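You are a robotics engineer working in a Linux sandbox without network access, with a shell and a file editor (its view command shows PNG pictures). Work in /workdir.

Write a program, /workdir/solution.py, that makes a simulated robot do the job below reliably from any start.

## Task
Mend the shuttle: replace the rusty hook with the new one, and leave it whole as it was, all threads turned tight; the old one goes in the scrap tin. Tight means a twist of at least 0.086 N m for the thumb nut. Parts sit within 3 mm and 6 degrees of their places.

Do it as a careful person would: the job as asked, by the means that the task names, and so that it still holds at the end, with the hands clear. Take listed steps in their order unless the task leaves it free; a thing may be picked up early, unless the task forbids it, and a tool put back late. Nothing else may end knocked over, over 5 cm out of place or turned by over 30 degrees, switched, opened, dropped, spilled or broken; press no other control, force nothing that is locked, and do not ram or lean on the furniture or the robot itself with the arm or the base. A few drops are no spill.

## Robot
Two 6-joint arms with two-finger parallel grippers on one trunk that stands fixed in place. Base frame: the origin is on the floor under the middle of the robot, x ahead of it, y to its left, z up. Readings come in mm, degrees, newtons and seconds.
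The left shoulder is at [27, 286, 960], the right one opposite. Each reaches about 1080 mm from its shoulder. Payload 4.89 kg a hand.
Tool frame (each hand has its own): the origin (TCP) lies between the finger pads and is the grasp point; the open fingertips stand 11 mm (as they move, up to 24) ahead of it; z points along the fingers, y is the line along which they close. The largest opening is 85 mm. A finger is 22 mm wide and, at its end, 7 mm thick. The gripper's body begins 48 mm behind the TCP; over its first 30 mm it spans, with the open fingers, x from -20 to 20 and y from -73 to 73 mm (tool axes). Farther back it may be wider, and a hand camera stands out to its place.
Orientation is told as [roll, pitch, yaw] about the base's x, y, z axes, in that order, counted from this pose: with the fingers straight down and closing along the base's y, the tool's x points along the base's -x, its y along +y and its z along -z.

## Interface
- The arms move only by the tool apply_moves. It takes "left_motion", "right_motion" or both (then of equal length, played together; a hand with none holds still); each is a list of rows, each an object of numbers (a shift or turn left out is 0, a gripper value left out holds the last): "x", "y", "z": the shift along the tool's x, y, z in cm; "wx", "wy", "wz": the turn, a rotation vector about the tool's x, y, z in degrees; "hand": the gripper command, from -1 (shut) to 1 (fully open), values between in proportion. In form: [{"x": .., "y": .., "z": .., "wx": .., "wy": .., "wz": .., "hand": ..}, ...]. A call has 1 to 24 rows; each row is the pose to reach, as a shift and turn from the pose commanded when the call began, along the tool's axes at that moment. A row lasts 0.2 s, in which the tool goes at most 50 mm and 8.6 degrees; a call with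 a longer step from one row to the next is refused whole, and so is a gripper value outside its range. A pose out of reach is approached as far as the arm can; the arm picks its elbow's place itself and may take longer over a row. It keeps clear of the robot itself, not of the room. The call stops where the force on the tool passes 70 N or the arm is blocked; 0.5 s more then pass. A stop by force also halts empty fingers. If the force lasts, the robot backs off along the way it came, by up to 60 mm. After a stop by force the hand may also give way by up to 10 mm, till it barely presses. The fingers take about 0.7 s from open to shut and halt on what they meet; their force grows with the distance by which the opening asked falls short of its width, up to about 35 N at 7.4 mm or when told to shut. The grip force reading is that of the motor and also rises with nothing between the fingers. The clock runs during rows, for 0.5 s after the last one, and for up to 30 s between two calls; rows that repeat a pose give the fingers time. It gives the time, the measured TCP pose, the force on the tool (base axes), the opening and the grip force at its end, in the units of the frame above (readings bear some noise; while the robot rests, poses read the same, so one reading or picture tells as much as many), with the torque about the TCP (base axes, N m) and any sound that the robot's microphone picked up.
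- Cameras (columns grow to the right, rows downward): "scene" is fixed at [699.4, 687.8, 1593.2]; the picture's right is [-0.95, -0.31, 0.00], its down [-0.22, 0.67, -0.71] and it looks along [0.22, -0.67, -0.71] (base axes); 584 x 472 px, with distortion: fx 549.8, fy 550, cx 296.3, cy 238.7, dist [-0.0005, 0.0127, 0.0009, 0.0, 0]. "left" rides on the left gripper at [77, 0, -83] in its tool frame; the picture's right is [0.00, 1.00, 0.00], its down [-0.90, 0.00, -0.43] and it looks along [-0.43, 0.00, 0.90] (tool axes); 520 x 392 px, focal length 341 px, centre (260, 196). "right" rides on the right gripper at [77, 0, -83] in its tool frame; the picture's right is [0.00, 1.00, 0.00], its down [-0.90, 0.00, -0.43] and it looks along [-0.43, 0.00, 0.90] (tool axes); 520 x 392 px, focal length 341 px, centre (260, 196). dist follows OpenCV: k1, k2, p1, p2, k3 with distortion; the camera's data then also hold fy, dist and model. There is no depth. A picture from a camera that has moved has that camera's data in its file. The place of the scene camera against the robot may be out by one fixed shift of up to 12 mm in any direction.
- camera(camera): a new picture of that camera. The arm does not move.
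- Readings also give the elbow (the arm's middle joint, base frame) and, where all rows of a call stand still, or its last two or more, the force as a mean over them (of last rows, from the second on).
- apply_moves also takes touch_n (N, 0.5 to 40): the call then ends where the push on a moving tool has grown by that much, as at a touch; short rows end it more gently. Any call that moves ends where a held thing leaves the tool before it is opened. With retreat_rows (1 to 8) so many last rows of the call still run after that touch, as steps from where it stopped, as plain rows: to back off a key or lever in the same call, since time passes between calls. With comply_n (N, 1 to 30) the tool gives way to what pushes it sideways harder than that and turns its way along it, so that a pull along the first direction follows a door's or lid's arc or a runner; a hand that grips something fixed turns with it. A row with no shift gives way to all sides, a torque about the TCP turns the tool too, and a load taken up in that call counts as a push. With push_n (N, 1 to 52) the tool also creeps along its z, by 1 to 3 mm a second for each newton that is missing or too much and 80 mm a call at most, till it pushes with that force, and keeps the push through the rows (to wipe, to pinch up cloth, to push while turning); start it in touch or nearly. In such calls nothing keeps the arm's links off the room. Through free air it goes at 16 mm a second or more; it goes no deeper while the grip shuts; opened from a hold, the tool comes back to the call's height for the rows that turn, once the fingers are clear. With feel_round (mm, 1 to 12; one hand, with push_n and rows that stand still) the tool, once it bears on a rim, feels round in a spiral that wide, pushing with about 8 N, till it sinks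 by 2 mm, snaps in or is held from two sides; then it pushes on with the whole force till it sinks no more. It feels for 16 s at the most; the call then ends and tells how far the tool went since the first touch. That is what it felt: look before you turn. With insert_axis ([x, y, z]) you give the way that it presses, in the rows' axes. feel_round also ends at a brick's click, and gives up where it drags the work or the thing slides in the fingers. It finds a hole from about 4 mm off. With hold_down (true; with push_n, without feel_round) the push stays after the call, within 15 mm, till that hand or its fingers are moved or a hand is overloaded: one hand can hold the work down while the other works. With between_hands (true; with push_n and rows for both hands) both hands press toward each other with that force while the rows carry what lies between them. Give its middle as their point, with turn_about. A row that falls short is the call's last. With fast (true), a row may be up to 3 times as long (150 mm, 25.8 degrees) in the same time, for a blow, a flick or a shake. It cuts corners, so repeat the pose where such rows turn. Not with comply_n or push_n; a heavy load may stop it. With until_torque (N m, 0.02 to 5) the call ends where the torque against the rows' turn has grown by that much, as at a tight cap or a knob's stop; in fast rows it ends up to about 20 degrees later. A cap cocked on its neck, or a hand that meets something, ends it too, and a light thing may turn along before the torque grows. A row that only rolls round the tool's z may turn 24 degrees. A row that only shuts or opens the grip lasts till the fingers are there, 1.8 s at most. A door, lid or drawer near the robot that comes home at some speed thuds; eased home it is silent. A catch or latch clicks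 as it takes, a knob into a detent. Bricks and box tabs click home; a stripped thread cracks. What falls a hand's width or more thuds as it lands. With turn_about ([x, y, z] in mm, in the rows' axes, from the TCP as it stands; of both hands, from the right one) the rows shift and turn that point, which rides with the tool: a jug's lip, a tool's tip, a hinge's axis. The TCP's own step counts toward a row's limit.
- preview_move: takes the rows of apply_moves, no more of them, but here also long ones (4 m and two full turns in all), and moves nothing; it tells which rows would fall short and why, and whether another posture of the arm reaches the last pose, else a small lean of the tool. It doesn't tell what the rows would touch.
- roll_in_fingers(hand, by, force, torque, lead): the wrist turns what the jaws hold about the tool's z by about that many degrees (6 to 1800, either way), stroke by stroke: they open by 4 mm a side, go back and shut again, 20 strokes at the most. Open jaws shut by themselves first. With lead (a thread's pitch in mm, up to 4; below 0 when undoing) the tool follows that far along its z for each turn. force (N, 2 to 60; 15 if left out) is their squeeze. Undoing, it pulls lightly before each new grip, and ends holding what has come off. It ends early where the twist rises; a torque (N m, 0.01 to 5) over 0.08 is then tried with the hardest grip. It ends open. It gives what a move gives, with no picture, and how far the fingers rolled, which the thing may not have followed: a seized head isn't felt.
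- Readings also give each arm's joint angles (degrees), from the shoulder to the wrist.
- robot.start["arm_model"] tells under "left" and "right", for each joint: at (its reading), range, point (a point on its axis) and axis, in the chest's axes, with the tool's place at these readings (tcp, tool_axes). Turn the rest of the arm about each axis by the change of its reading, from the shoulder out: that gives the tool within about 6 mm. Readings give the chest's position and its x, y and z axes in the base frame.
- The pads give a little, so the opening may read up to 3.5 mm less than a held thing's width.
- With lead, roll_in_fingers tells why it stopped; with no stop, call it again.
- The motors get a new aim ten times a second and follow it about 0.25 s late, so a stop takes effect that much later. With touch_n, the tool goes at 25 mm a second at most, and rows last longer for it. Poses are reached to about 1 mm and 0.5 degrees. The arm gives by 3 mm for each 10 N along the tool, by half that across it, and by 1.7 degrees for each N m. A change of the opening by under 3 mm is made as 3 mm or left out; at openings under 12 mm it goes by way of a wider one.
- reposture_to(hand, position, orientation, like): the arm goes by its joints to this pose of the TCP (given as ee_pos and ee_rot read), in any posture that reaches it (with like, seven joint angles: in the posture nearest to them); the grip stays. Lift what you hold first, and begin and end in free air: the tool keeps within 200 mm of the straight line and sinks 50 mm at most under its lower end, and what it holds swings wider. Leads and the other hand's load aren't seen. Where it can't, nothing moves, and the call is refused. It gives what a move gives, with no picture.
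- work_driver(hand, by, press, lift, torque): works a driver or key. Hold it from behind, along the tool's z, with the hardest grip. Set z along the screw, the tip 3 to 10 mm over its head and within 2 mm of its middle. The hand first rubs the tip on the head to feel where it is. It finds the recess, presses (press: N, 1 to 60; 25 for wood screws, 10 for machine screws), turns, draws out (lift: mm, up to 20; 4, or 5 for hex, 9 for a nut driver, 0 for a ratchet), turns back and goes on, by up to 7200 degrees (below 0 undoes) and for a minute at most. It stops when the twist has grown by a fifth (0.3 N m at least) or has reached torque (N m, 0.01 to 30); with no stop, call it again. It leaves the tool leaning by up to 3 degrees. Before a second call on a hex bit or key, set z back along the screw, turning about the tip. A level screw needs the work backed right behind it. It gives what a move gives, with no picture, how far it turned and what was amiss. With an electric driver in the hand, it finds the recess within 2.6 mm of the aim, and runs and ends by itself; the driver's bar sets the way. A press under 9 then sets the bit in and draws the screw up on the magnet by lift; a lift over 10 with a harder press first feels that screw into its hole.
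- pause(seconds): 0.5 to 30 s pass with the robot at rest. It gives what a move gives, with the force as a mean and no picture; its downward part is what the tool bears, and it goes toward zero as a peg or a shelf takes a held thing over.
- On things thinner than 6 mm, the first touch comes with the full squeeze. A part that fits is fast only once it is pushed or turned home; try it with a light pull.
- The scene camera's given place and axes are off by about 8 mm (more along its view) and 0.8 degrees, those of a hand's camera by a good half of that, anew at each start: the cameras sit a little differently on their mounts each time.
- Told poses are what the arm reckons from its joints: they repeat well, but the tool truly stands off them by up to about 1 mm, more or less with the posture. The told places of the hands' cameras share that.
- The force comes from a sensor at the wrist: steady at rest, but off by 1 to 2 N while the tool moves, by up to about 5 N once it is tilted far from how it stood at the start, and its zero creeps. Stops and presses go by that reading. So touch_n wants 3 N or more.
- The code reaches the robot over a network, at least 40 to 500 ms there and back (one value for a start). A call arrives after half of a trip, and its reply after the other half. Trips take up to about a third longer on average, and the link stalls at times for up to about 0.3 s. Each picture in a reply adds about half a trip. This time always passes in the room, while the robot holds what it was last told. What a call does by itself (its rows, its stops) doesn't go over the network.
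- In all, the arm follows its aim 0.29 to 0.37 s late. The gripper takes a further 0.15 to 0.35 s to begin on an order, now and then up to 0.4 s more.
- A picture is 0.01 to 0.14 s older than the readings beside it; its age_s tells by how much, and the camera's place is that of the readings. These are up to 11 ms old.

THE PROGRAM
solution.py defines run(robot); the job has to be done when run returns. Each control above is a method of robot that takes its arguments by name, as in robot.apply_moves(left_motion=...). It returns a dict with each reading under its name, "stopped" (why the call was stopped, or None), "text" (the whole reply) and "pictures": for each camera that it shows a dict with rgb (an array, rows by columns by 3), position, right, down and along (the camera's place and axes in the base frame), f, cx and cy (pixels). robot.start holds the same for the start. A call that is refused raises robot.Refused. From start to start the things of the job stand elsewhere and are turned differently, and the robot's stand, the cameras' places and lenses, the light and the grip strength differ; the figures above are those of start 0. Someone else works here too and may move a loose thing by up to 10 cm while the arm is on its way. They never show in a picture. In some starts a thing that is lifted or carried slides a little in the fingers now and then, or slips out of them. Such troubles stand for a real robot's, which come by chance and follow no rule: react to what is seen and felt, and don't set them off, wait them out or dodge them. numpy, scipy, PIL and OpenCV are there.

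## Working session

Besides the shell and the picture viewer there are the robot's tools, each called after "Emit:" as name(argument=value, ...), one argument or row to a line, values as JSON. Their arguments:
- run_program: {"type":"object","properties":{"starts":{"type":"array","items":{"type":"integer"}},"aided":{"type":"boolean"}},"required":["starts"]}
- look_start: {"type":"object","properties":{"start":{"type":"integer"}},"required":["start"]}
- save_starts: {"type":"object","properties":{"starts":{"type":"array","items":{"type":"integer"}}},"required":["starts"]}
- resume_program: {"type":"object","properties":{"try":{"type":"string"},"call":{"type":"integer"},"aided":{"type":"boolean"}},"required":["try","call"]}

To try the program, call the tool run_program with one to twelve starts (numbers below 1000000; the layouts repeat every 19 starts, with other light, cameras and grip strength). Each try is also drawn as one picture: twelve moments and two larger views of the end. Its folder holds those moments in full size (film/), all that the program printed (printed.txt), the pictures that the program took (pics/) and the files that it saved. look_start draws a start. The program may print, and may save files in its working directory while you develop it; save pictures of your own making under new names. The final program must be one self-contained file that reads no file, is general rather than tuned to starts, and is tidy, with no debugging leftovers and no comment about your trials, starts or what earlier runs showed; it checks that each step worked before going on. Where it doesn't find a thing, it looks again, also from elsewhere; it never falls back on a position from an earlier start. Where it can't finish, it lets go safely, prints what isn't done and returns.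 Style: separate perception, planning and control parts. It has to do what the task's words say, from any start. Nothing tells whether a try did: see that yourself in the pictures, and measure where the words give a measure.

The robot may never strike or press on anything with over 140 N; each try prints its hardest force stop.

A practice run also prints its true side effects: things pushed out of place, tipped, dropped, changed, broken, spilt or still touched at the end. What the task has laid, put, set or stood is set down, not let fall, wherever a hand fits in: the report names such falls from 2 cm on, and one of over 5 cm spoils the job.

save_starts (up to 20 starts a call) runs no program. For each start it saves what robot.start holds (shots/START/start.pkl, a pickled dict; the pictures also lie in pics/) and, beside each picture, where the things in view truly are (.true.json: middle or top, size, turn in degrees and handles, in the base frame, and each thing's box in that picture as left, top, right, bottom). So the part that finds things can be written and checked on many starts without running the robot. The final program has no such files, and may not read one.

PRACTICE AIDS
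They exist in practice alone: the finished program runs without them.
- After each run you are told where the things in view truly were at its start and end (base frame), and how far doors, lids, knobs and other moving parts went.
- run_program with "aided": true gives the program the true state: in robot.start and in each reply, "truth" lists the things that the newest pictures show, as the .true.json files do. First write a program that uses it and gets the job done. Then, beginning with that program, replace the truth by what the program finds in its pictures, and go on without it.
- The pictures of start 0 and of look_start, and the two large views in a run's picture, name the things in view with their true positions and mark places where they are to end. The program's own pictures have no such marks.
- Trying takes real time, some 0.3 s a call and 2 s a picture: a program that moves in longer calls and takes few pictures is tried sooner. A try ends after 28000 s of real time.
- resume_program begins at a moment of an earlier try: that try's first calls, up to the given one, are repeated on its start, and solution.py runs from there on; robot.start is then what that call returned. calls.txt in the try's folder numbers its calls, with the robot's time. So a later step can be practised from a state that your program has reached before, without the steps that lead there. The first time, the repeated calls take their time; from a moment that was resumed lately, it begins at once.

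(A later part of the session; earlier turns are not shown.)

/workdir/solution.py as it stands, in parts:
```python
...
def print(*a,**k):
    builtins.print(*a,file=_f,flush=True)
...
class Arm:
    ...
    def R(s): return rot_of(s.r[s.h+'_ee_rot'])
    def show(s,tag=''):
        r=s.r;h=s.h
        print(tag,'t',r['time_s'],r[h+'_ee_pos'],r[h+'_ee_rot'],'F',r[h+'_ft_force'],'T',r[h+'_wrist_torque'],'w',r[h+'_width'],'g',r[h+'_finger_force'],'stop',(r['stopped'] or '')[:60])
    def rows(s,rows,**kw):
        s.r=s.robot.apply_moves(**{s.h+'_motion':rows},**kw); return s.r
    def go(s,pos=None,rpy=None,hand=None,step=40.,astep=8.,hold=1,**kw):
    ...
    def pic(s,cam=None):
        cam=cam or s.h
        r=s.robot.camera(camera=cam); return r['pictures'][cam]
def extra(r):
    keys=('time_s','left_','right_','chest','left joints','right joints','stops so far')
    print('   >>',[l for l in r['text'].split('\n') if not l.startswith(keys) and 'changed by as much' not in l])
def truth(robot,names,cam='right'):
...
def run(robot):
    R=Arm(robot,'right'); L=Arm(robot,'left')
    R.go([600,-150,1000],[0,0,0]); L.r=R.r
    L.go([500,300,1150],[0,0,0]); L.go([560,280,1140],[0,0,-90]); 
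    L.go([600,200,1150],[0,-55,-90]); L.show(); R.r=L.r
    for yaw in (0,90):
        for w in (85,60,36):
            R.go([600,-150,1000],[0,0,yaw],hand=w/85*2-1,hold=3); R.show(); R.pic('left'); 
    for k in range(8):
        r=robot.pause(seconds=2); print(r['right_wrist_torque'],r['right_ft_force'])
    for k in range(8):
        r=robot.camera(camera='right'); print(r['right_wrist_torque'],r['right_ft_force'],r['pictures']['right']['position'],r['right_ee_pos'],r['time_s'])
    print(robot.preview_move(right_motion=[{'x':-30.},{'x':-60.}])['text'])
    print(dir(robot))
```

View /tmp/m.png

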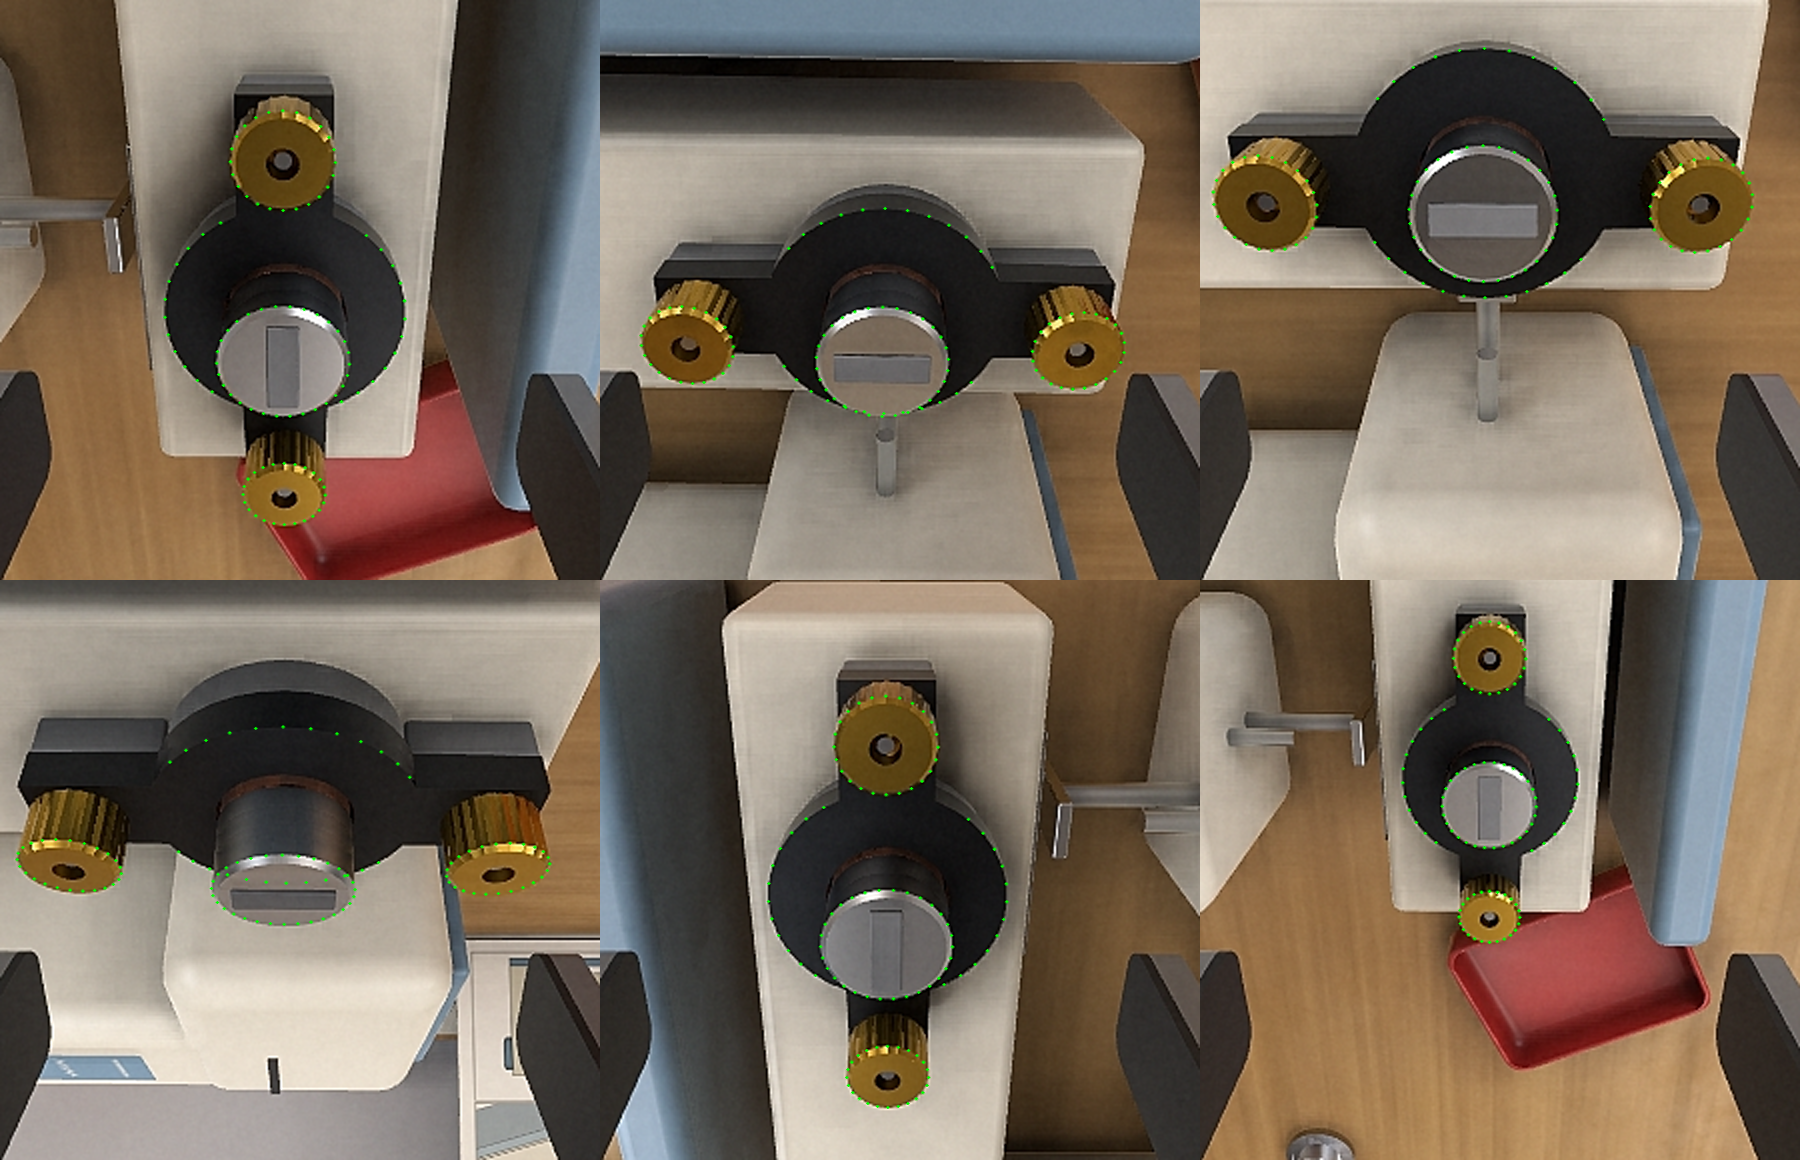

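```bash
cd /workdir; cat > dev/aided1.py <<'EOF'
import builtins, pickle, os
import numpy as np
from scipy.spatial.transform import Rotation as Rot
_f=open('log.txt','w')
def log(*a): builtins.print(*a,file=_f,flush=True)
np.set_printoptions(suppress=True,precision=1)
R0=np.diag([-1.,1,-1])
def rot(yaw,pitch=0,roll=0): return Rot.from_euler('xyz',[roll,pitch,yaw],degrees=True).as_matrix()@R0
def tip(w): return np.interp(w,[0,12,25,38,50,58,70,85.2],[23.7,23.9,23.6,22.6,20.9,19.2,16,11])
def stretch(hand,P,R):
    sg=1 if hand=='left' else -1
    W=np.array(P)-242*R[:,2]-[60,420*sg,960.]
    rho=np.hypot(*W[:2]); az=np.arctan2(W[1],W[0])+sg*np.arcsin(134/rho)
    u=np.array([np.cos(az),np.sin(az),0]); n=sg*np.array([u[1],-u[0],0])
    a=np.cross(n,R[:,2]); a*=np.sign(a@u)/np.linalg.norm(a)
    return np.linalg.norm(W-134*n-100*a),np.degrees(az)
class Abort(Exception): pass
class Link:
    def __init__(s,robot): s.robot=robot; s.r=robot.start; s.n=0; s.truth=[]
    def call(s,name,**k):
        s.r=getattr(s.robot,name)(**k)
        ex=[l for l in s.r['text'].split('\n') if not l.startswith(('time_s','left_','right_','chest','left joints','right joints','stops so far')) and 'changed by as much' not in l]
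        if ex: log('      >>',s.r['time_s'],[e[:110] for e in ex])
        return s.r
class Hand:
    def __init__(s,link,side): s.l=link; s.side=side
    def __getitem__(s,k): return s.l.r[s.side+'_'+k]
    @property
    def p(s): return np.array(s['ee_pos'])
    @property
    def rpy(s):
        r=np.array(s['ee_rot']); j=s['joint angles']; g=(j[0]-j[6])*(1 if s.side=='right' else -1)
        r[2]=g+(r[2]-g+180)%360-180; return r
    def rows(s,rows,**k): return s.l.call('apply_moves',**{s.side+'_motion':rows},**k)
    def move(s,p=None,yaw=None,pitch=0,w=None,step=45,**k):
        p=s.p if p is None else np.array(p,float); goal=np.array([0,pitch,s.rpy[2] if yaw is None else yaw],float)
        while True:
            p0,a0=s.p,s.rpy; Rc=rot(*a0[::-1])
            n=max(1,int(np.ceil(max(np.linalg.norm(p-p0)/step,np.linalg.norm(goal-a0)/8)))); m=min(n,21)
            rows=[]
            for i in range(1,m+1):
                d=Rc.T@(p-p0)*i/n/10; wv=Rot.from_matrix(Rc.T@rot(*(a0+(goal-a0)*i/n)[::-1])).as_rotvec(degrees=True)
                rows.append(dict(zip(('x','y','z','wx','wy','wz'),map(float,np.r_[d,wv]))))
                if w is not None: rows[-1]['hand']=w/42.5-1
            r=s.rows(rows+rows[-1:],**k)
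            if m==n or r['stopped']: return r
    def grip(s,w): return s.rows([{'hand':w/42.5-1}])
    def show(s,t): log('  ',t,s.l.r['time_s'],s.p,s.rpy,'F',s['ft_force'],'w',s['width'],s['finger_force'])
    def look(s,tag,cam=None):
        r=s.l.robot.camera(camera=cam or s.side); s.l.n+=1; s.l.truth=r['truth']
        pic=dict(r['pictures'][cam or s.side]); pic.pop('rgb')
        pickle.dump(dict(pic=pic,side=cam or s.side,p=s.p,rpy=s.rpy,w=s['width'],truth=r['truth'],tag=tag,t=r['time_s']),open('v%03d_%s.pkl'%(s.l.n,tag),'wb'))
        import cv2; cv2.imwrite('v%03d_%s.png'%(s.l.n,tag),r['pictures'][cam or s.side]['rgb'][...,::-1])
        return r['truth']
PARTS={'cover':('shuttle cover',58,74,40,14),'case':('bobbin case',25,38,15,12),'bobbin':('wound bobbin',20,33,12,10.5),'nut':('thumb nut',18,30,12,10.5),
       'ring':('race ring',50,64,8,7),'old':('rusty hook',23,37,15,8.5),'new':('new hook',23,37,15,8.5)}
def get(truth,name,near):
    c=[t for t in truth if t['name']==name and 'centre' in t]
    return min(c,key=lambda t:np.linalg.norm(np.array(t['centre'][:2])-near[:2])) if c else None
def run(robot):
    try: job(robot)
    except Abort as e: log('ABORT',e); print('ABORT',e)
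def job(robot):
    l=Link(robot); R=Hand(l,'right'); L=Hand(l,'left')
    for w in (85,50,20):
        l.call('apply_moves',left_motion=[{'hand':w/42.5-1}],right_motion=[{'hand':w/42.5-1}]); R.look('cal'); L.look('cal')
    L.move([620,250,1080],0,w=85); T=L.look('surveyL'); 
    hook=np.array(get(T,'new hook',np.zeros(2))['centre']); tin=np.array([t for t in T if t['name']=='scrap tin'][0].get('centre',[t for t in T if t['name']=='scrap tin'][0].get('top')))
    L.move([500,380,1100],0)
    R.move([600,-120,1080],0,w=85); S=np.array(get(R.look('surveyR'),'shuttle cover',np.zeros(2))['centre'],float); S[2]=0
    HI=935
    def travel(H,p,yaw,pitch=0,w=None,step=45):
        if H.p[2]<HI-5:
            H.move([*H.p[:2],HI],None,H.rpy[1],step=step)
        H.move([*p[:2],max(HI,p[2])],yaw,pitch,w,step)
        if p[2]<HI: H.move(p,yaw,pitch,step=step)
    def state(kind,near,T,tag):
        t=get(T,PARTS[kind][0],near); log('  ',tag,kind,t and (t['centre'],t['yaw'],t['tilt'])); return t
    def wide(H,tag):
        H.look(tag+'_scene','scene'); log('   scene truth',[(t['name'],t.get('centre'),t.get('tilt')) for t in l.truth])
    def pick(H,kind,near,yaw,pitch=0,turn=False):
        name,width,opening,height,depth=PARTS[kind]; near=np.array(near,float)
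        for k in range(4):
            z=near[2]+height/2-depth+tip(width)
            Rm=rot(yaw,pitch); back=Rm[:,2]*tip(width)
            low=np.array([near[0],near[1],near[2]+height/2-depth+11*abs(np.sin(np.radians(pitch)))])
            g=low-back+np.r_[Rm[:2,2]*12,0]
            travel(H,g+[0,0,35],yaw,pitch,opening)
            t=state(kind,near,H.look('hover_'+kind),'hover')
            if t is None: wide(H,'lost'); t=get(l.truth,name,near)
            if t is None: raise Abort('lost '+kind)
            if np.linalg.norm(t['centre'][:2]-near[:2])<2.5: break
            log('MOVED',kind,near,t['centre'],t['yaw']); near=np.array(t['centre'],float)
        if t['tilt']>10: raise Abort('tilted '+kind)
        H.move(g,yaw,pitch,step=5,touch_n=5)
        if turn:
            for k in range(6):
                r=l.call('roll_in_fingers',hand=H.side,by=-1800,force=20,lead=-0.8)
                if r['stopped']: break
        else: H.grip(0)
        H.show('gripped'); g=H.p
        H.move(g+[0,0,30 if kind!='cover' else 45],None,pitch,step=4); H.show('lifted')
        held(H,kind,'lift')
    def held(H,kind,tag):
        name,width=PARTS[kind][:2]
        t=get(H.look(tag+'_'+kind),name,H.p)
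        rel=t and rot(*H.rpy[::-1]).T@(np.array(t['centre'])-H.p)
        log('   held',tag,kind,rel,t and (t['yaw'],t['tilt']),H['width'])
        if H['width']<width-5:
            log('SLIPPED',kind,tag,H.p,t); l.call('pause',seconds=2); wide(H,'slip'); H.grip(85); travel(H,[*H.p[:2],HI],90); H.look('slip')
            t=get(l.truth,name,H.p) or t
            raise Slip(kind,t)
    class Slip(Exception): pass
    def put(H,kind,at,yaw,pitch=0,floor=740):
        name,width,opening,height,depth=PARTS[kind]
        Rm=rot(yaw,pitch); low=np.array([at[0],at[1],floor+height-depth+11*abs(np.sin(np.radians(pitch)))])
        g=low-Rm[:,2]*tip(width)+np.r_[Rm[:2,2]*12,0]
        travel(H,g+[0,0,30],yaw,pitch,step=30); held(H,kind,'carry')
        if floor>740:
            t=get(l.truth,'scrap tin',g)
            if t and np.linalg.norm(np.array(t['centre'][:2])-at[:2])>10:
                log('MOVED tin',at,t['centre']); g[:2]+=np.array(t['centre'][:2])-at[:2]; travel(H,g+[0,0,30],yaw,pitch,step=30)
        H.move(g-[0,0,8],yaw,pitch,step=2,touch_n=4); H.show('down'); H.grip(opening)
        H.move(H.p+[0,0,35],yaw,pitch,step=20); t=state(kind,g,H.look('put_'+kind),'put'); return np.array(t['centre'],float)
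    def fit(kind,at,seat,top):
        H=R; name,width,opening,height,depth=PARTS[kind]
        dz=height-depth+tip(width)
        travel(H,[*at[:2],max(top+dz+12,900)],90,step=30); held(H,kind,'carry')
        t=get(l.truth,name,H.p); off=np.array(t['centre'][:2])-H.p[:2]
        if np.linalg.norm(off)<1.3: off*=0
        H.move([*(at[:2]-off),top+dz+3],90,step=5); H.show('over')
        for k in range(3):
            H.rows([{}]*14,push_n=5,comply_n=2); H.show('pushed (want %.1f)'%(seat+dz))
            if H.p[2]<seat+dz+2.5: break
        else:
            H.rows([{}]*2,push_n=8,feel_round=3); H.show('felt')
        if kind=='nut':
            for k in range(6):
                r=l.call('roll_in_fingers',hand=H.side,by=1800,force=20,lead=0.8,torque=0.12)
                if r['stopped']: break
            H.grip(0); zero=np.mean([l.call('pause',seconds=1.5)['right_wrist_torque'][2] for _ in range(2)]); ts=[]
            for k in range(10):
                H.rows([{'wz':2.5}]); tq=l.call('pause',seconds=1.5)['right_wrist_torque'][2]-zero; ts.append(round(tq,3))
                if tq>0.14: break
            log('   torque',zero,ts,H['width']); H.rows([{'wz':-2.}])
        H.grip(opening); H.move(H.p+[0,0,30],None,step=10); H.move(None,90); state(kind,at,H.look('fitted_'+kind),'fitted')
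    def press(z,force):
        R.move([S[0],S[1],z+24+8],90,w=0); R.move([S[0],S[1],z+24-3],90,step=2,touch_n=4); R.show('touch')
        for f in force:
            r=R.rows([{}]*8,push_n=f); R.show('press')
            if 'snap' in r['text']: break
        R.move(R.p+[0,0,35],90); R.grip(50); R.look('pressed')
    def plan(*spots,hands=(R,L)):
        for pitch in (0,-8,-15,-22,-30,-36):
            for H in hands:
                ok=True; ys=[]
                for p in spots:
                    az=stretch(H.side,p,R0)[1]; yaw=az if pitch else (0 if abs(p[0]-S[0]+150)>20 and p[1]>S[1]+130 else (90 if H is R else -70))
                    if not pitch and p[1]<S[1]+135 and p[0]>S[0]-120: yaw=-90
                    Rm=rot(yaw,pitch); ys.append(yaw)
                    ok&=max(stretch(H.side,np.r_[p[:2],z]-Rm[:,2]*24+np.r_[Rm[:2,2]*12,0],Rm)[0] for z in (748,915))<808
                if ok: return H,ys,pitch
        raise Abort('no reach')
    def park(H): travel(H,[500,380*(1 if H is L else -1),1050],0)
    def retry(fn,kind,near,*a,**k):
        for n in range(3):
            try: return fn(near,n)
            except Slip as e:
                t=e.args[1]
                if t is None or t['tilt']>10: raise Abort('slipped %s %s'%(kind,t))
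                near=np.array(t['centre'],float)
        raise Abort('slips')
    slot={'cover':-335,'case':-235,'bobbin':-190,'nutA':-150,'nutB':-110,'ring':-30,'old':55}
    where={}
    for key,at in (('cover',[0,0,850]),('case',[0,0,856.5]),('bobbin',[0,0,855]),('nutA',[0,-38,853]),('nutB',[0,38,853]),('ring',[0,0,843])):
        kind=key.rstrip('AB'); log('OFF',key)
        def go(near,n):
            pick(R,kind,near,90,turn=kind=='nut' and n==0); return put(R,kind,S+[-153,slot[key],0],90)
        where[key]=retry(go,kind,S+at)
        if key=='cover':
            for yaw in (90,0): travel(R,S+[0,0,895],yaw,w=70); R.look('shuttle')
    log('OFF old')
    for yaw in (-90,0): travel(R,S+[0,0,895],yaw,w=70); R.look('oldbeak')
    def go(near,n):
        pick(R,'old',near,90); return put(R,'old',S+[-153,55,0],90)
    old=retry(go,'old',S+[0,0,841.5])
    travel(R,S+[0,0,895],90,w=70); R.look('bare')
    H,ys,pitch=plan(old,tin); log('plan old',H.side,ys,pitch)
    if H is L: park(R)
    def go(near,n):
        pick(H,'old',near,ys[0],pitch); return put(H,'old',tin,ys[1],pitch,floor=744)
    retry(go,'old',old)
    H2,ys,pitch=plan(hook,S+[-153,55,747]); log('plan new',H2.side,ys,pitch)
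    if H2 is not H: park(H)
    def go(near,n):
        pick(H2,'new',near,ys[0],pitch); return put(H2,'new',S+[-153,55,0],ys[1],pitch)
    where['new']=retry(go,'new',hook)
    if H2 is L: park(L)
    for key,at,seat,top in (('new',[0,0,0],834,860.5),('ring',[0,0,0],839,857.5),('nutB',[0,38,0],852,857.5),('nutA',[0,-38,0],852,857.5),('bobbin',[0,0,0],849,860.5),('case',[0,0,0],851,861),('cover',[0,0,0],831,864)):
        kind=key.rstrip('AB'); log('ON',key)
        def go(near,n):
            pick(R,kind,near,90); fit(kind,S+at,seat,top)
        retry(go,kind,where[key])
        if key=='new':
            for yaw in (0,-90): R.move(S+[0,0,895],yaw,w=70); R.look('newbeak')
        if key=='case': press(864,(12,20,26,32))
        if key=='cover': press(870,(20,28,34,40))
    park(R); log('DONE')
EOF
cp dev/aided1.py solution.py
```

```text
(no output)
```

Emit:
run_program(
  starts=[1,2,3,4,5,6,7,8,12,13,15,18],
  aided=true,
)

```text
start 1: the program crashed; ended at 2 s after 2 calls; force stops 0; side effects: none; picture: runs/013_start1/film.png
truly, at the start (base frame, mm): new hook middle [730.0, 64.0, 747.0], turned -103.0 degrees; shuttle cover middle [695.0, -50.0, 850.0], turned -90.0 degrees; scrap tin top [646.0, 283.0, 744.0], turned -102.0 degrees; cream sewing machine middle [764.0, -190.0, 807.0], turned -90.0 degrees; scrap tin middle [646.0, 283.0, 751.0], turned -102.0 degrees
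truly, at the end (base frame, mm): new hook middle [730.0, 64.0, 747.0], turned -103.0 degrees; shuttle cover middle [695.0, -50.0, 850.0], turned -90.0 degrees; scrap tin top [646.0, 283.0, 744.0], turned -102.0 degrees; cream sewing machine middle [764.0, -190.0, 807.0], turned -90.0 degrees; scrap tin middle [646.0, 283.0, 751.0], turned -102.0 degrees
Traceback (most recent call last):
  File "solution.py", line 61, in run
    try: job(robot)
         ~~~^^^^^^^
  File "solution.py", line 66, in job
    l.call('apply_moves',left_motion=[{'hand':w/42.5-1}],right_motion=[{'hand':w/42.5-1}]); R.look('cal'); L.look('cal')
                                                                                            ~~~~~~^^^^^^^
  File "solution.py", line 52, in look
    pickle.dump(dict(pic=pic,side=cam or s.side,p=s.p,rpy=s.rpy,w=s['width'],truth=r['truth'],tag=tag,t=r['time_s']),open('v%03d_%s.pkl'%(s.l.n,tag),'wb'))
                                                                                                        ~^^^^^^^^^^
KeyError: 'time_s'

start 2: the program crashed; ended at 2 s after 2 calls; force stops 0; side effects: none; picture: runs/013_start2/film.png
truly, at the start (base frame, mm): new hook middle [773.0, -26.0, 747.0], turned 97.0 degrees; shuttle cover middle [695.0, -150.0, 850.0], turned -90.0 degrees; scrap tin top [756.0, 125.0, 744.0], turned -99.0 degrees; cream sewing machine middle [764.0, -290.0, 807.0], turned -90.0 degrees; scrap tin middle [756.0, 125.0, 751.0], turned -99.0 degrees
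truly, at the end (base frame, mm): new hook middle [773.0, -26.0, 747.0], turned 97.0 degrees; shuttle cover middle [695.0, -150.0, 850.0], turned -90.0 degrees; scrap tin top [756.0, 125.0, 744.0], turned -99.0 degrees; cream sewing machine middle [764.0, -290.0, 807.0], turned -90.0 degrees; scrap tin middle [756.0, 125.0, 751.0], turned -99.0 degrees
Traceback (most recent call last):
  File "solution.py", line 61, in run
    try: job(robot)
         ~~~^^^^^^^
  File "solution.py", line 66, in job
    l.call('apply_moves',left_motion=[{'hand':w/42.5-1}],right_motion=[{'hand':w/42.5-1}]); R.look('cal'); L.look('cal')
                                                                                            ~~~~~~^^^^^^^
  File "solution.py", line 52, in look
    pickle.dump(dict(pic=pic,side=cam or s.side,p=s.p,rpy=s.rpy,w=s['width'],truth=r['truth'],tag=tag,t=r['time_s']),open('v%03d_%s.pkl'%(s.l.n,tag),'wb'))
                                                                                                        ~^^^^^^^^^^
KeyError: 'time_s'

start 3: the program crashed; ended at 2 s after 2 calls; force stops 0; side effects: none; picture: runs/013_start3/film.png
truly, at the start (base frame, mm): new hook middle [822.0, 38.0, 747.0], turned -49.0 degrees; shuttle cover middle [745.0, -100.0, 850.0], turned -90.0 degrees; scrap tin top [758.0, 170.0, 744.0], turned -110.0 degrees; scrap tin middle [758.0, 170.0, 751.0], turned -110.0 degrees
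truly, at the end (base frame, mm): new hook middle [822.0, 38.0, 747.0], turned -49.0 degrees; shuttle cover middle [745.0, -100.0, 850.0], turned -90.0 degrees; scrap tin top [758.0, 170.0, 744.0], turned -110.0 degrees; scrap tin middle [758.0, 170.0, 751.0], turned -110.0 degrees
Traceback (most recent call last):
  File "solution.py", line 61, in run
    try: job(robot)
         ~~~^^^^^^^
  File "solution.py", line 66, in job
    l.call('apply_moves',left_motion=[{'hand':w/42.5-1}],right_motion=[{'hand':w/42.5-1}]); R.look('cal'); L.look('cal')
                                                                                            ~~~~~~^^^^^^^
  File "solution.py", line 52, in look
    pickle.dump(dict(pic=pic,side=cam or s.side,p=s.p,rpy=s.rpy,w=s['width'],truth=r['truth'],tag=tag,t=r['time_s']),open('v%03d_%s.pkl'%(s.l.n,tag),'wb'))
                                                                                                        ~^^^^^^^^^^
KeyError: 'time_s'

start 4: the program crashed; ended at 2 s after 2 calls; force stops 0; side effects: none; picture: runs/013_start4/film.png
truly, at the start (base frame, mm): new hook middle [971.0, -2.0, 747.0], turned 103.0 degrees; shuttle cover middle [845.0, -150.0, 850.0], turned -90.0 degrees; scrap tin top [832.0, 191.0, 744.0], turned -99.0 degrees
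truly, at the end (base frame, mm): new hook middle [971.0, -2.0, 747.0], turned 103.0 degrees; shuttle cover middle [845.0, -150.0, 850.0], turned -90.0 degrees; scrap tin top [832.0, 191.0, 744.0], turned -99.0 degrees
Traceback (most recent call last):
  File "solution.py", line 61, in run
    try: job(robot)
         ~~~^^^^^^^
  File "solution.py", line 66, in job
    l.call('apply_moves',left_motion=[{'hand':w/42.5-1}],right_motion=[{'hand':w/42.5-1}]); R.look('cal'); L.look('cal')
                                                                                            ~~~~~~^^^^^^^
  File "solution.py", line 52, in look
    pickle.dump(dict(pic=pic,side=cam or s.side,p=s.p,rpy=s.rpy,w=s['width'],truth=r['truth'],tag=tag,t=r['time_s']),open('v%03d_%s.pkl'%(s.l.n,tag),'wb'))
                                                                                                        ~^^^^^^^^^^
KeyError: 'time_s'

start 5: the program crashed; ended at 2 s after 2 calls; force stops 0; side effects: none; picture: runs/013_start5/film.png
truly, at the start (base frame, mm): new hook middle [807.0, 27.0, 747.0], turned -26.0 degrees; shuttle cover middle [795.0, -150.0, 850.0], turned -90.0 degrees; scrap tin top [928.0, 55.0, 744.0], turned -142.0 degrees
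truly, at the end (base frame, mm): new hook middle [807.0, 27.0, 747.0], turned -26.0 degrees; shuttle cover middle [795.0, -150.0, 850.0], turned -90.0 degrees; scrap tin top [928.0, 55.0, 744.0], turned -142.0 degrees
Traceback (most recent call last):
  File "solution.py", line 61, in run
    try: job(robot)
         ~~~^^^^^^^
  File "solution.py", line 66, in job
    l.call('apply_moves',left_motion=[{'hand':w/42.5-1}],right_motion=[{'hand':w/42.5-1}]); R.look('cal'); L.look('cal')
                                                                                            ~~~~~~^^^^^^^
  File "solution.py", line 52, in look
    pickle.dump(dict(pic=pic,side=cam or s.side,p=s.p,rpy=s.rpy,w=s['width'],truth=r['truth'],tag=tag,t=r['time_s']),open('v%03d_%s.pkl'%(s.l.n,tag),'wb'))
                                                                                                        ~^^^^^^^^^^
KeyError: 'time_s'

start 6: the program crashed; ended at 2 s after 2 calls; force stops 0; side effects: none; picture: runs/013_start6/film.png
truly, at the start (base frame, mm): new hook middle [697.0, 31.0, 747.0], turned 18.0 degrees; shuttle cover middle [645.0, -100.0, 850.0], turned -90.0 degrees; scrap tin top [730.0, 144.0, 744.0], turned 64.0 degrees; cream sewing machine middle [714.0, -240.0, 807.0], turned -90.0 degrees; scrap tin middle [730.0, 144.0, 751.0], turned 64.0 degrees
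truly, at the end (base frame, mm): new hook middle [697.0, 31.0, 747.0], turned 18.0 degrees; shuttle cover middle [645.0, -100.0, 850.0], turned -90.0 degrees; scrap tin top [730.0, 144.0, 744.0], turned 64.0 degrees; cream sewing machine middle [714.0, -240.0, 807.0], turned -90.0 degrees; scrap tin middle [730.0, 144.0, 751.0], turned 64.0 degrees
Traceback (most recent call last):
  File "solution.py", line 61, in run
    try: job(robot)
         ~~~^^^^^^^
  File "solution.py", line 66, in job
    l.call('apply_moves',left_motion=[{'hand':w/42.5-1}],right_motion=[{'hand':w/42.5-1}]); R.look('cal'); L.look('cal')
                                                                                            ~~~~~~^^^^^^^
  File "solution.py", line 52, in look
    pickle.dump(dict(pic=pic,side=cam or s.side,p=s.p,rpy=s.rpy,w=s['width'],truth=r['truth'],tag=tag,t=r['time_s']),open('v%03d_%s.pkl'%(s.l.n,tag),'wb'))
                                                                                                        ~^^^^^^^^^^
KeyError: 'time_s'

start 7: the program crashed; ended at 2 s after 2 calls; force stops 0; side effects: none; picture: runs/013_start7/film.png
truly, at the start (base frame, mm): new hook middle [795.0, 23.0, 747.0], turned 167.0 degrees; shuttle cover middle [645.0, -100.0, 850.0], turned -90.0 degrees; scrap tin top [776.0, 205.0, 744.0], turned -15.0 degrees; cream sewing machine middle [714.0, -240.0, 807.0], turned -90.0 degrees
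truly, at the end (base frame, mm): new hook middle [795.0, 23.0, 747.0], turned 167.0 degrees; shuttle cover middle [645.0, -100.0, 850.0], turned -90.0 degrees; scrap tin top [776.0, 205.0, 744.0], turned -15.0 degrees; cream sewing machine middle [714.0, -240.0, 807.0], turned -90.0 degrees
Traceback (most recent call last):
  File "solution.py", line 61, in run
    try: job(robot)
         ~~~^^^^^^^
  File "solution.py", line 66, in job
    l.call('apply_moves',left_motion=[{'hand':w/42.5-1}],right_motion=[{'hand':w/42.5-1}]); R.look('cal'); L.look('cal')
                                                                                            ~~~~~~^^^^^^^
  File "solution.py", line 52, in look
    pickle.dump(dict(pic=pic,side=cam or s.side,p=s.p,rpy=s.rpy,w=s['width'],truth=r['truth'],tag=tag,t=r['time_s']),open('v%03d_%s.pkl'%(s.l.n,tag),'wb'))
                                                                                                        ~^^^^^^^^^^
KeyError: 'time_s'

start 8: the program crashed; ended at 2 s after 2 calls; force stops 0; side effects: none; picture: runs/013_start8/film.png
truly, at the start (base frame, mm): new hook middle [897.0, 84.0, 747.0], turned -29.0 degrees; shuttle cover middle [795.0, -50.0, 850.0], turned -90.0 degrees; scrap tin top [880.0, 240.0, 744.0], turned -48.0 degrees; scrap tin middle [880.0, 240.0, 751.0], turned -48.0 degrees
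truly, at the end (base frame, mm): new hook middle [897.0, 84.0, 747.0], turned -29.0 degrees; shuttle cover middle [795.0, -50.0, 850.0], turned -90.0 degrees; scrap tin top [880.0, 240.0, 744.0], turned -48.0 degrees; scrap tin middle [880.0, 240.0, 751.0], turned -48.0 degrees
Traceback (most recent call last):
  File "solution.py", line 61, in run
    try: job(robot)
         ~~~^^^^^^^
  File "solution.py", line 66, in job
    l.call('apply_moves',left_motion=[{'hand':w/42.5-1}],right_motion=[{'hand':w/42.5-1}]); R.look('cal'); L.look('cal')
                                                                                            ~~~~~~^^^^^^^
  File "solution.py", line 52, in look
    pickle.dump(dict(pic=pic,side=cam or s.side,p=s.p,rpy=s.rpy,w=s['width'],truth=r['truth'],tag=tag,t=r['time_s']),open('v%03d_%s.pkl'%(s.l.n,tag),'wb'))
                                                                                                        ~^^^^^^^^^^
KeyError: 'time_s'

start 12: the program crashed; ended at 2 s after 2 calls; force stops 0; side effects: none; picture: runs/013_start12/film.png
truly, at the start (base frame, mm): new hook middle [765.0, 90.0, 747.0], turned -135.0 degrees; shuttle cover middle [745.0, -50.0, 850.0], turned -90.0 degrees; scrap tin top [736.0, 319.0, 744.0], turned -69.0 degrees; scrap tin middle [736.0, 319.0, 751.0], turned -69.0 degrees; cream sewing machine middle [814.0, -190.0, 807.0], turned -90.0 degrees
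truly, at the end (base frame, mm): new hook middle [765.0, 90.0, 747.0], turned -135.0 degrees; shuttle cover middle [745.0, -50.0, 850.0], turned -90.0 degrees; scrap tin top [736.0, 319.0, 744.0], turned -69.0 degrees; scrap tin middle [736.0, 319.0, 751.0], turned -69.0 degrees; cream sewing machine middle [814.0, -190.0, 807.0], turned -90.0 degrees
Traceback (most recent call last):
  File "solution.py", line 61, in run
    try: job(robot)
         ~~~^^^^^^^
  File "solution.py", line 66, in job
    l.call('apply_moves',left_motion=[{'hand':w/42.5-1}],right_motion=[{'hand':w/42.5-1}]); R.look('cal'); L.look('cal')
                                                                                            ~~~~~~^^^^^^^
  File "solution.py", line 52, in look
    pickle.dump(dict(pic=pic,side=cam or s.side,p=s.p,rpy=s.rpy,w=s['width'],truth=r['truth'],tag=tag,t=r['time_s']),open('v%03d_%s.pkl'%(s.l.n,tag),'wb'))
                                                                                                        ~^^^^^^^^^^
KeyError: 'time_s'

start 13: the program crashed; ended at 2 s after 2 calls; force stops 0; side effects: none; picture: runs/013_start13/film.png
truly, at the start (base frame, mm): new hook middle [813.0, -43.0, 747.0], turned 93.0 degrees; shuttle cover middle [745.0, -150.0, 850.0], turned -90.0 degrees; scrap tin top [826.0, 198.0, 744.0], turned -122.0 degrees; scrap tin middle [826.0, 198.0, 751.0], turned -122.0 degrees
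truly, at the end (base frame, mm): new hook middle [813.0, -43.0, 747.0], turned 93.0 degrees; shuttle cover middle [745.0, -150.0, 850.0], turned -90.0 degrees; scrap tin top [826.0, 198.0, 744.0], turned -122.0 degrees; scrap tin middle [826.0, 198.0, 751.0], turned -122.0 degrees
Traceback (most recent call last):
  File "solution.py", line 61, in run
    try: job(robot)
         ~~~^^^^^^^
  File "solution.py", line 66, in job
    l.call('apply_moves',left_motion=[{'hand':w/42.5-1}],right_motion=[{'hand':w/42.5-1}]); R.look('cal'); L.look('cal')
                                                                                            ~~~~~~^^^^^^^
  File "solution.py", line 52, in look
    pickle.dump(dict(pic=pic,side=cam or s.side,p=s.p,rpy=s.rpy,w=s['width'],truth=r['truth'],tag=tag,t=r['time_s']),open('v%03d_%s.pkl'%(s.l.n,tag),'wb'))
                                                                                                        ~^^^^^^^^^^
KeyError: 'time_s'

start 15: the program crashed; ended at 2 s after 2 calls; force stops 0; side effects: none; picture: runs/013_start15/film.png
truly, at the start (base frame, mm): new hook middle [888.0, -35.0, 747.0], turned -121.0 degrees; shuttle cover middle [845.0, -150.0, 850.0], turned -90.0 degrees; scrap tin top [798.0, 10.0, 744.0], turned -85.0 degrees; scrap tin middle [798.0, 10.0, 751.0], turned -85.0 degrees
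truly, at the end (base frame, mm): new hook middle [888.0, -35.0, 747.0], turned -121.0 degrees; shuttle cover middle [845.0, -150.0, 850.0], turned -90.0 degrees; scrap tin top [798.0, 10.0, 744.0], turned -85.0 degrees; scrap tin middle [798.0, 10.0, 751.0], turned -85.0 degrees
Traceback (most recent call last):
  File "solution.py", line 61, in run
    try: job(robot)
         ~~~^^^^^^^
  File "solution.py", line 66, in job
    l.call('apply_moves',left_motion=[{'hand':w/42.5-1}],right_motion=[{'hand':w/42.5-1}]); R.look('cal'); L.look('cal')
                                                                                            ~~~~~~^^^^^^^
  File "solution.py", line 52, in look
    pickle.dump(dict(pic=pic,side=cam or s.side,p=s.p,rpy=s.rpy,w=s['width'],truth=r['truth'],tag=tag,t=r['time_s']),open('v%03d_%s.pkl'%(s.l.n,tag),'wb'))
                                                                                                        ~^^^^^^^^^^
KeyError: 'time_s'

start 18: the program crashed; ended at 2 s after 2 calls; force stops 0; side effects: none; picture: runs/013_start18/film.png
truly, at the start (base frame, mm): new hook middle [976.0, 117.0, 747.0], turned 111.0 degrees; shuttle cover middle [795.0, -50.0, 850.0], turned -90.0 degrees; scrap tin top [812.0, 162.0, 744.0], turned -41.0 degrees; scrap tin middle [812.0, 162.0, 751.0], turned -41.0 degrees
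truly, at the end (base frame, mm): new hook middle [976.0, 117.0, 747.0], turned 111.0 degrees; shuttle cover middle [795.0, -50.0, 850.0], turned -90.0 degrees; scrap tin top [812.0, 162.0, 744.0], turned -41.0 degrees; scrap tin middle [812.0, 162.0, 751.0], turned -41.0 degrees
Traceback (most recent call last):
  File "solution.py", line 61, in run
    try: job(robot)
         ~~~^^^^^^^
  File "solution.py", line 66, in job
    l.call('apply_moves',left_motion=[{'hand':w/42.5-1}],right_motion=[{'hand':w/42.5-1}]); R.look('cal'); L.look('cal')
                                                                                            ~~~~~~^^^^^^^
  File "solution.py", line 52, in look
    pickle.dump(dict(pic=pic,side=cam or s.side,p=s.p,rpy=s.rpy,w=s['width'],truth=r['truth'],tag=tag,t=r['time_s']),open('v%03d_%s.pkl'%(s.l.n,tag),'wb'))
                                                                                                        ~^^^^^^^^^^
KeyError: 'time_s'
```

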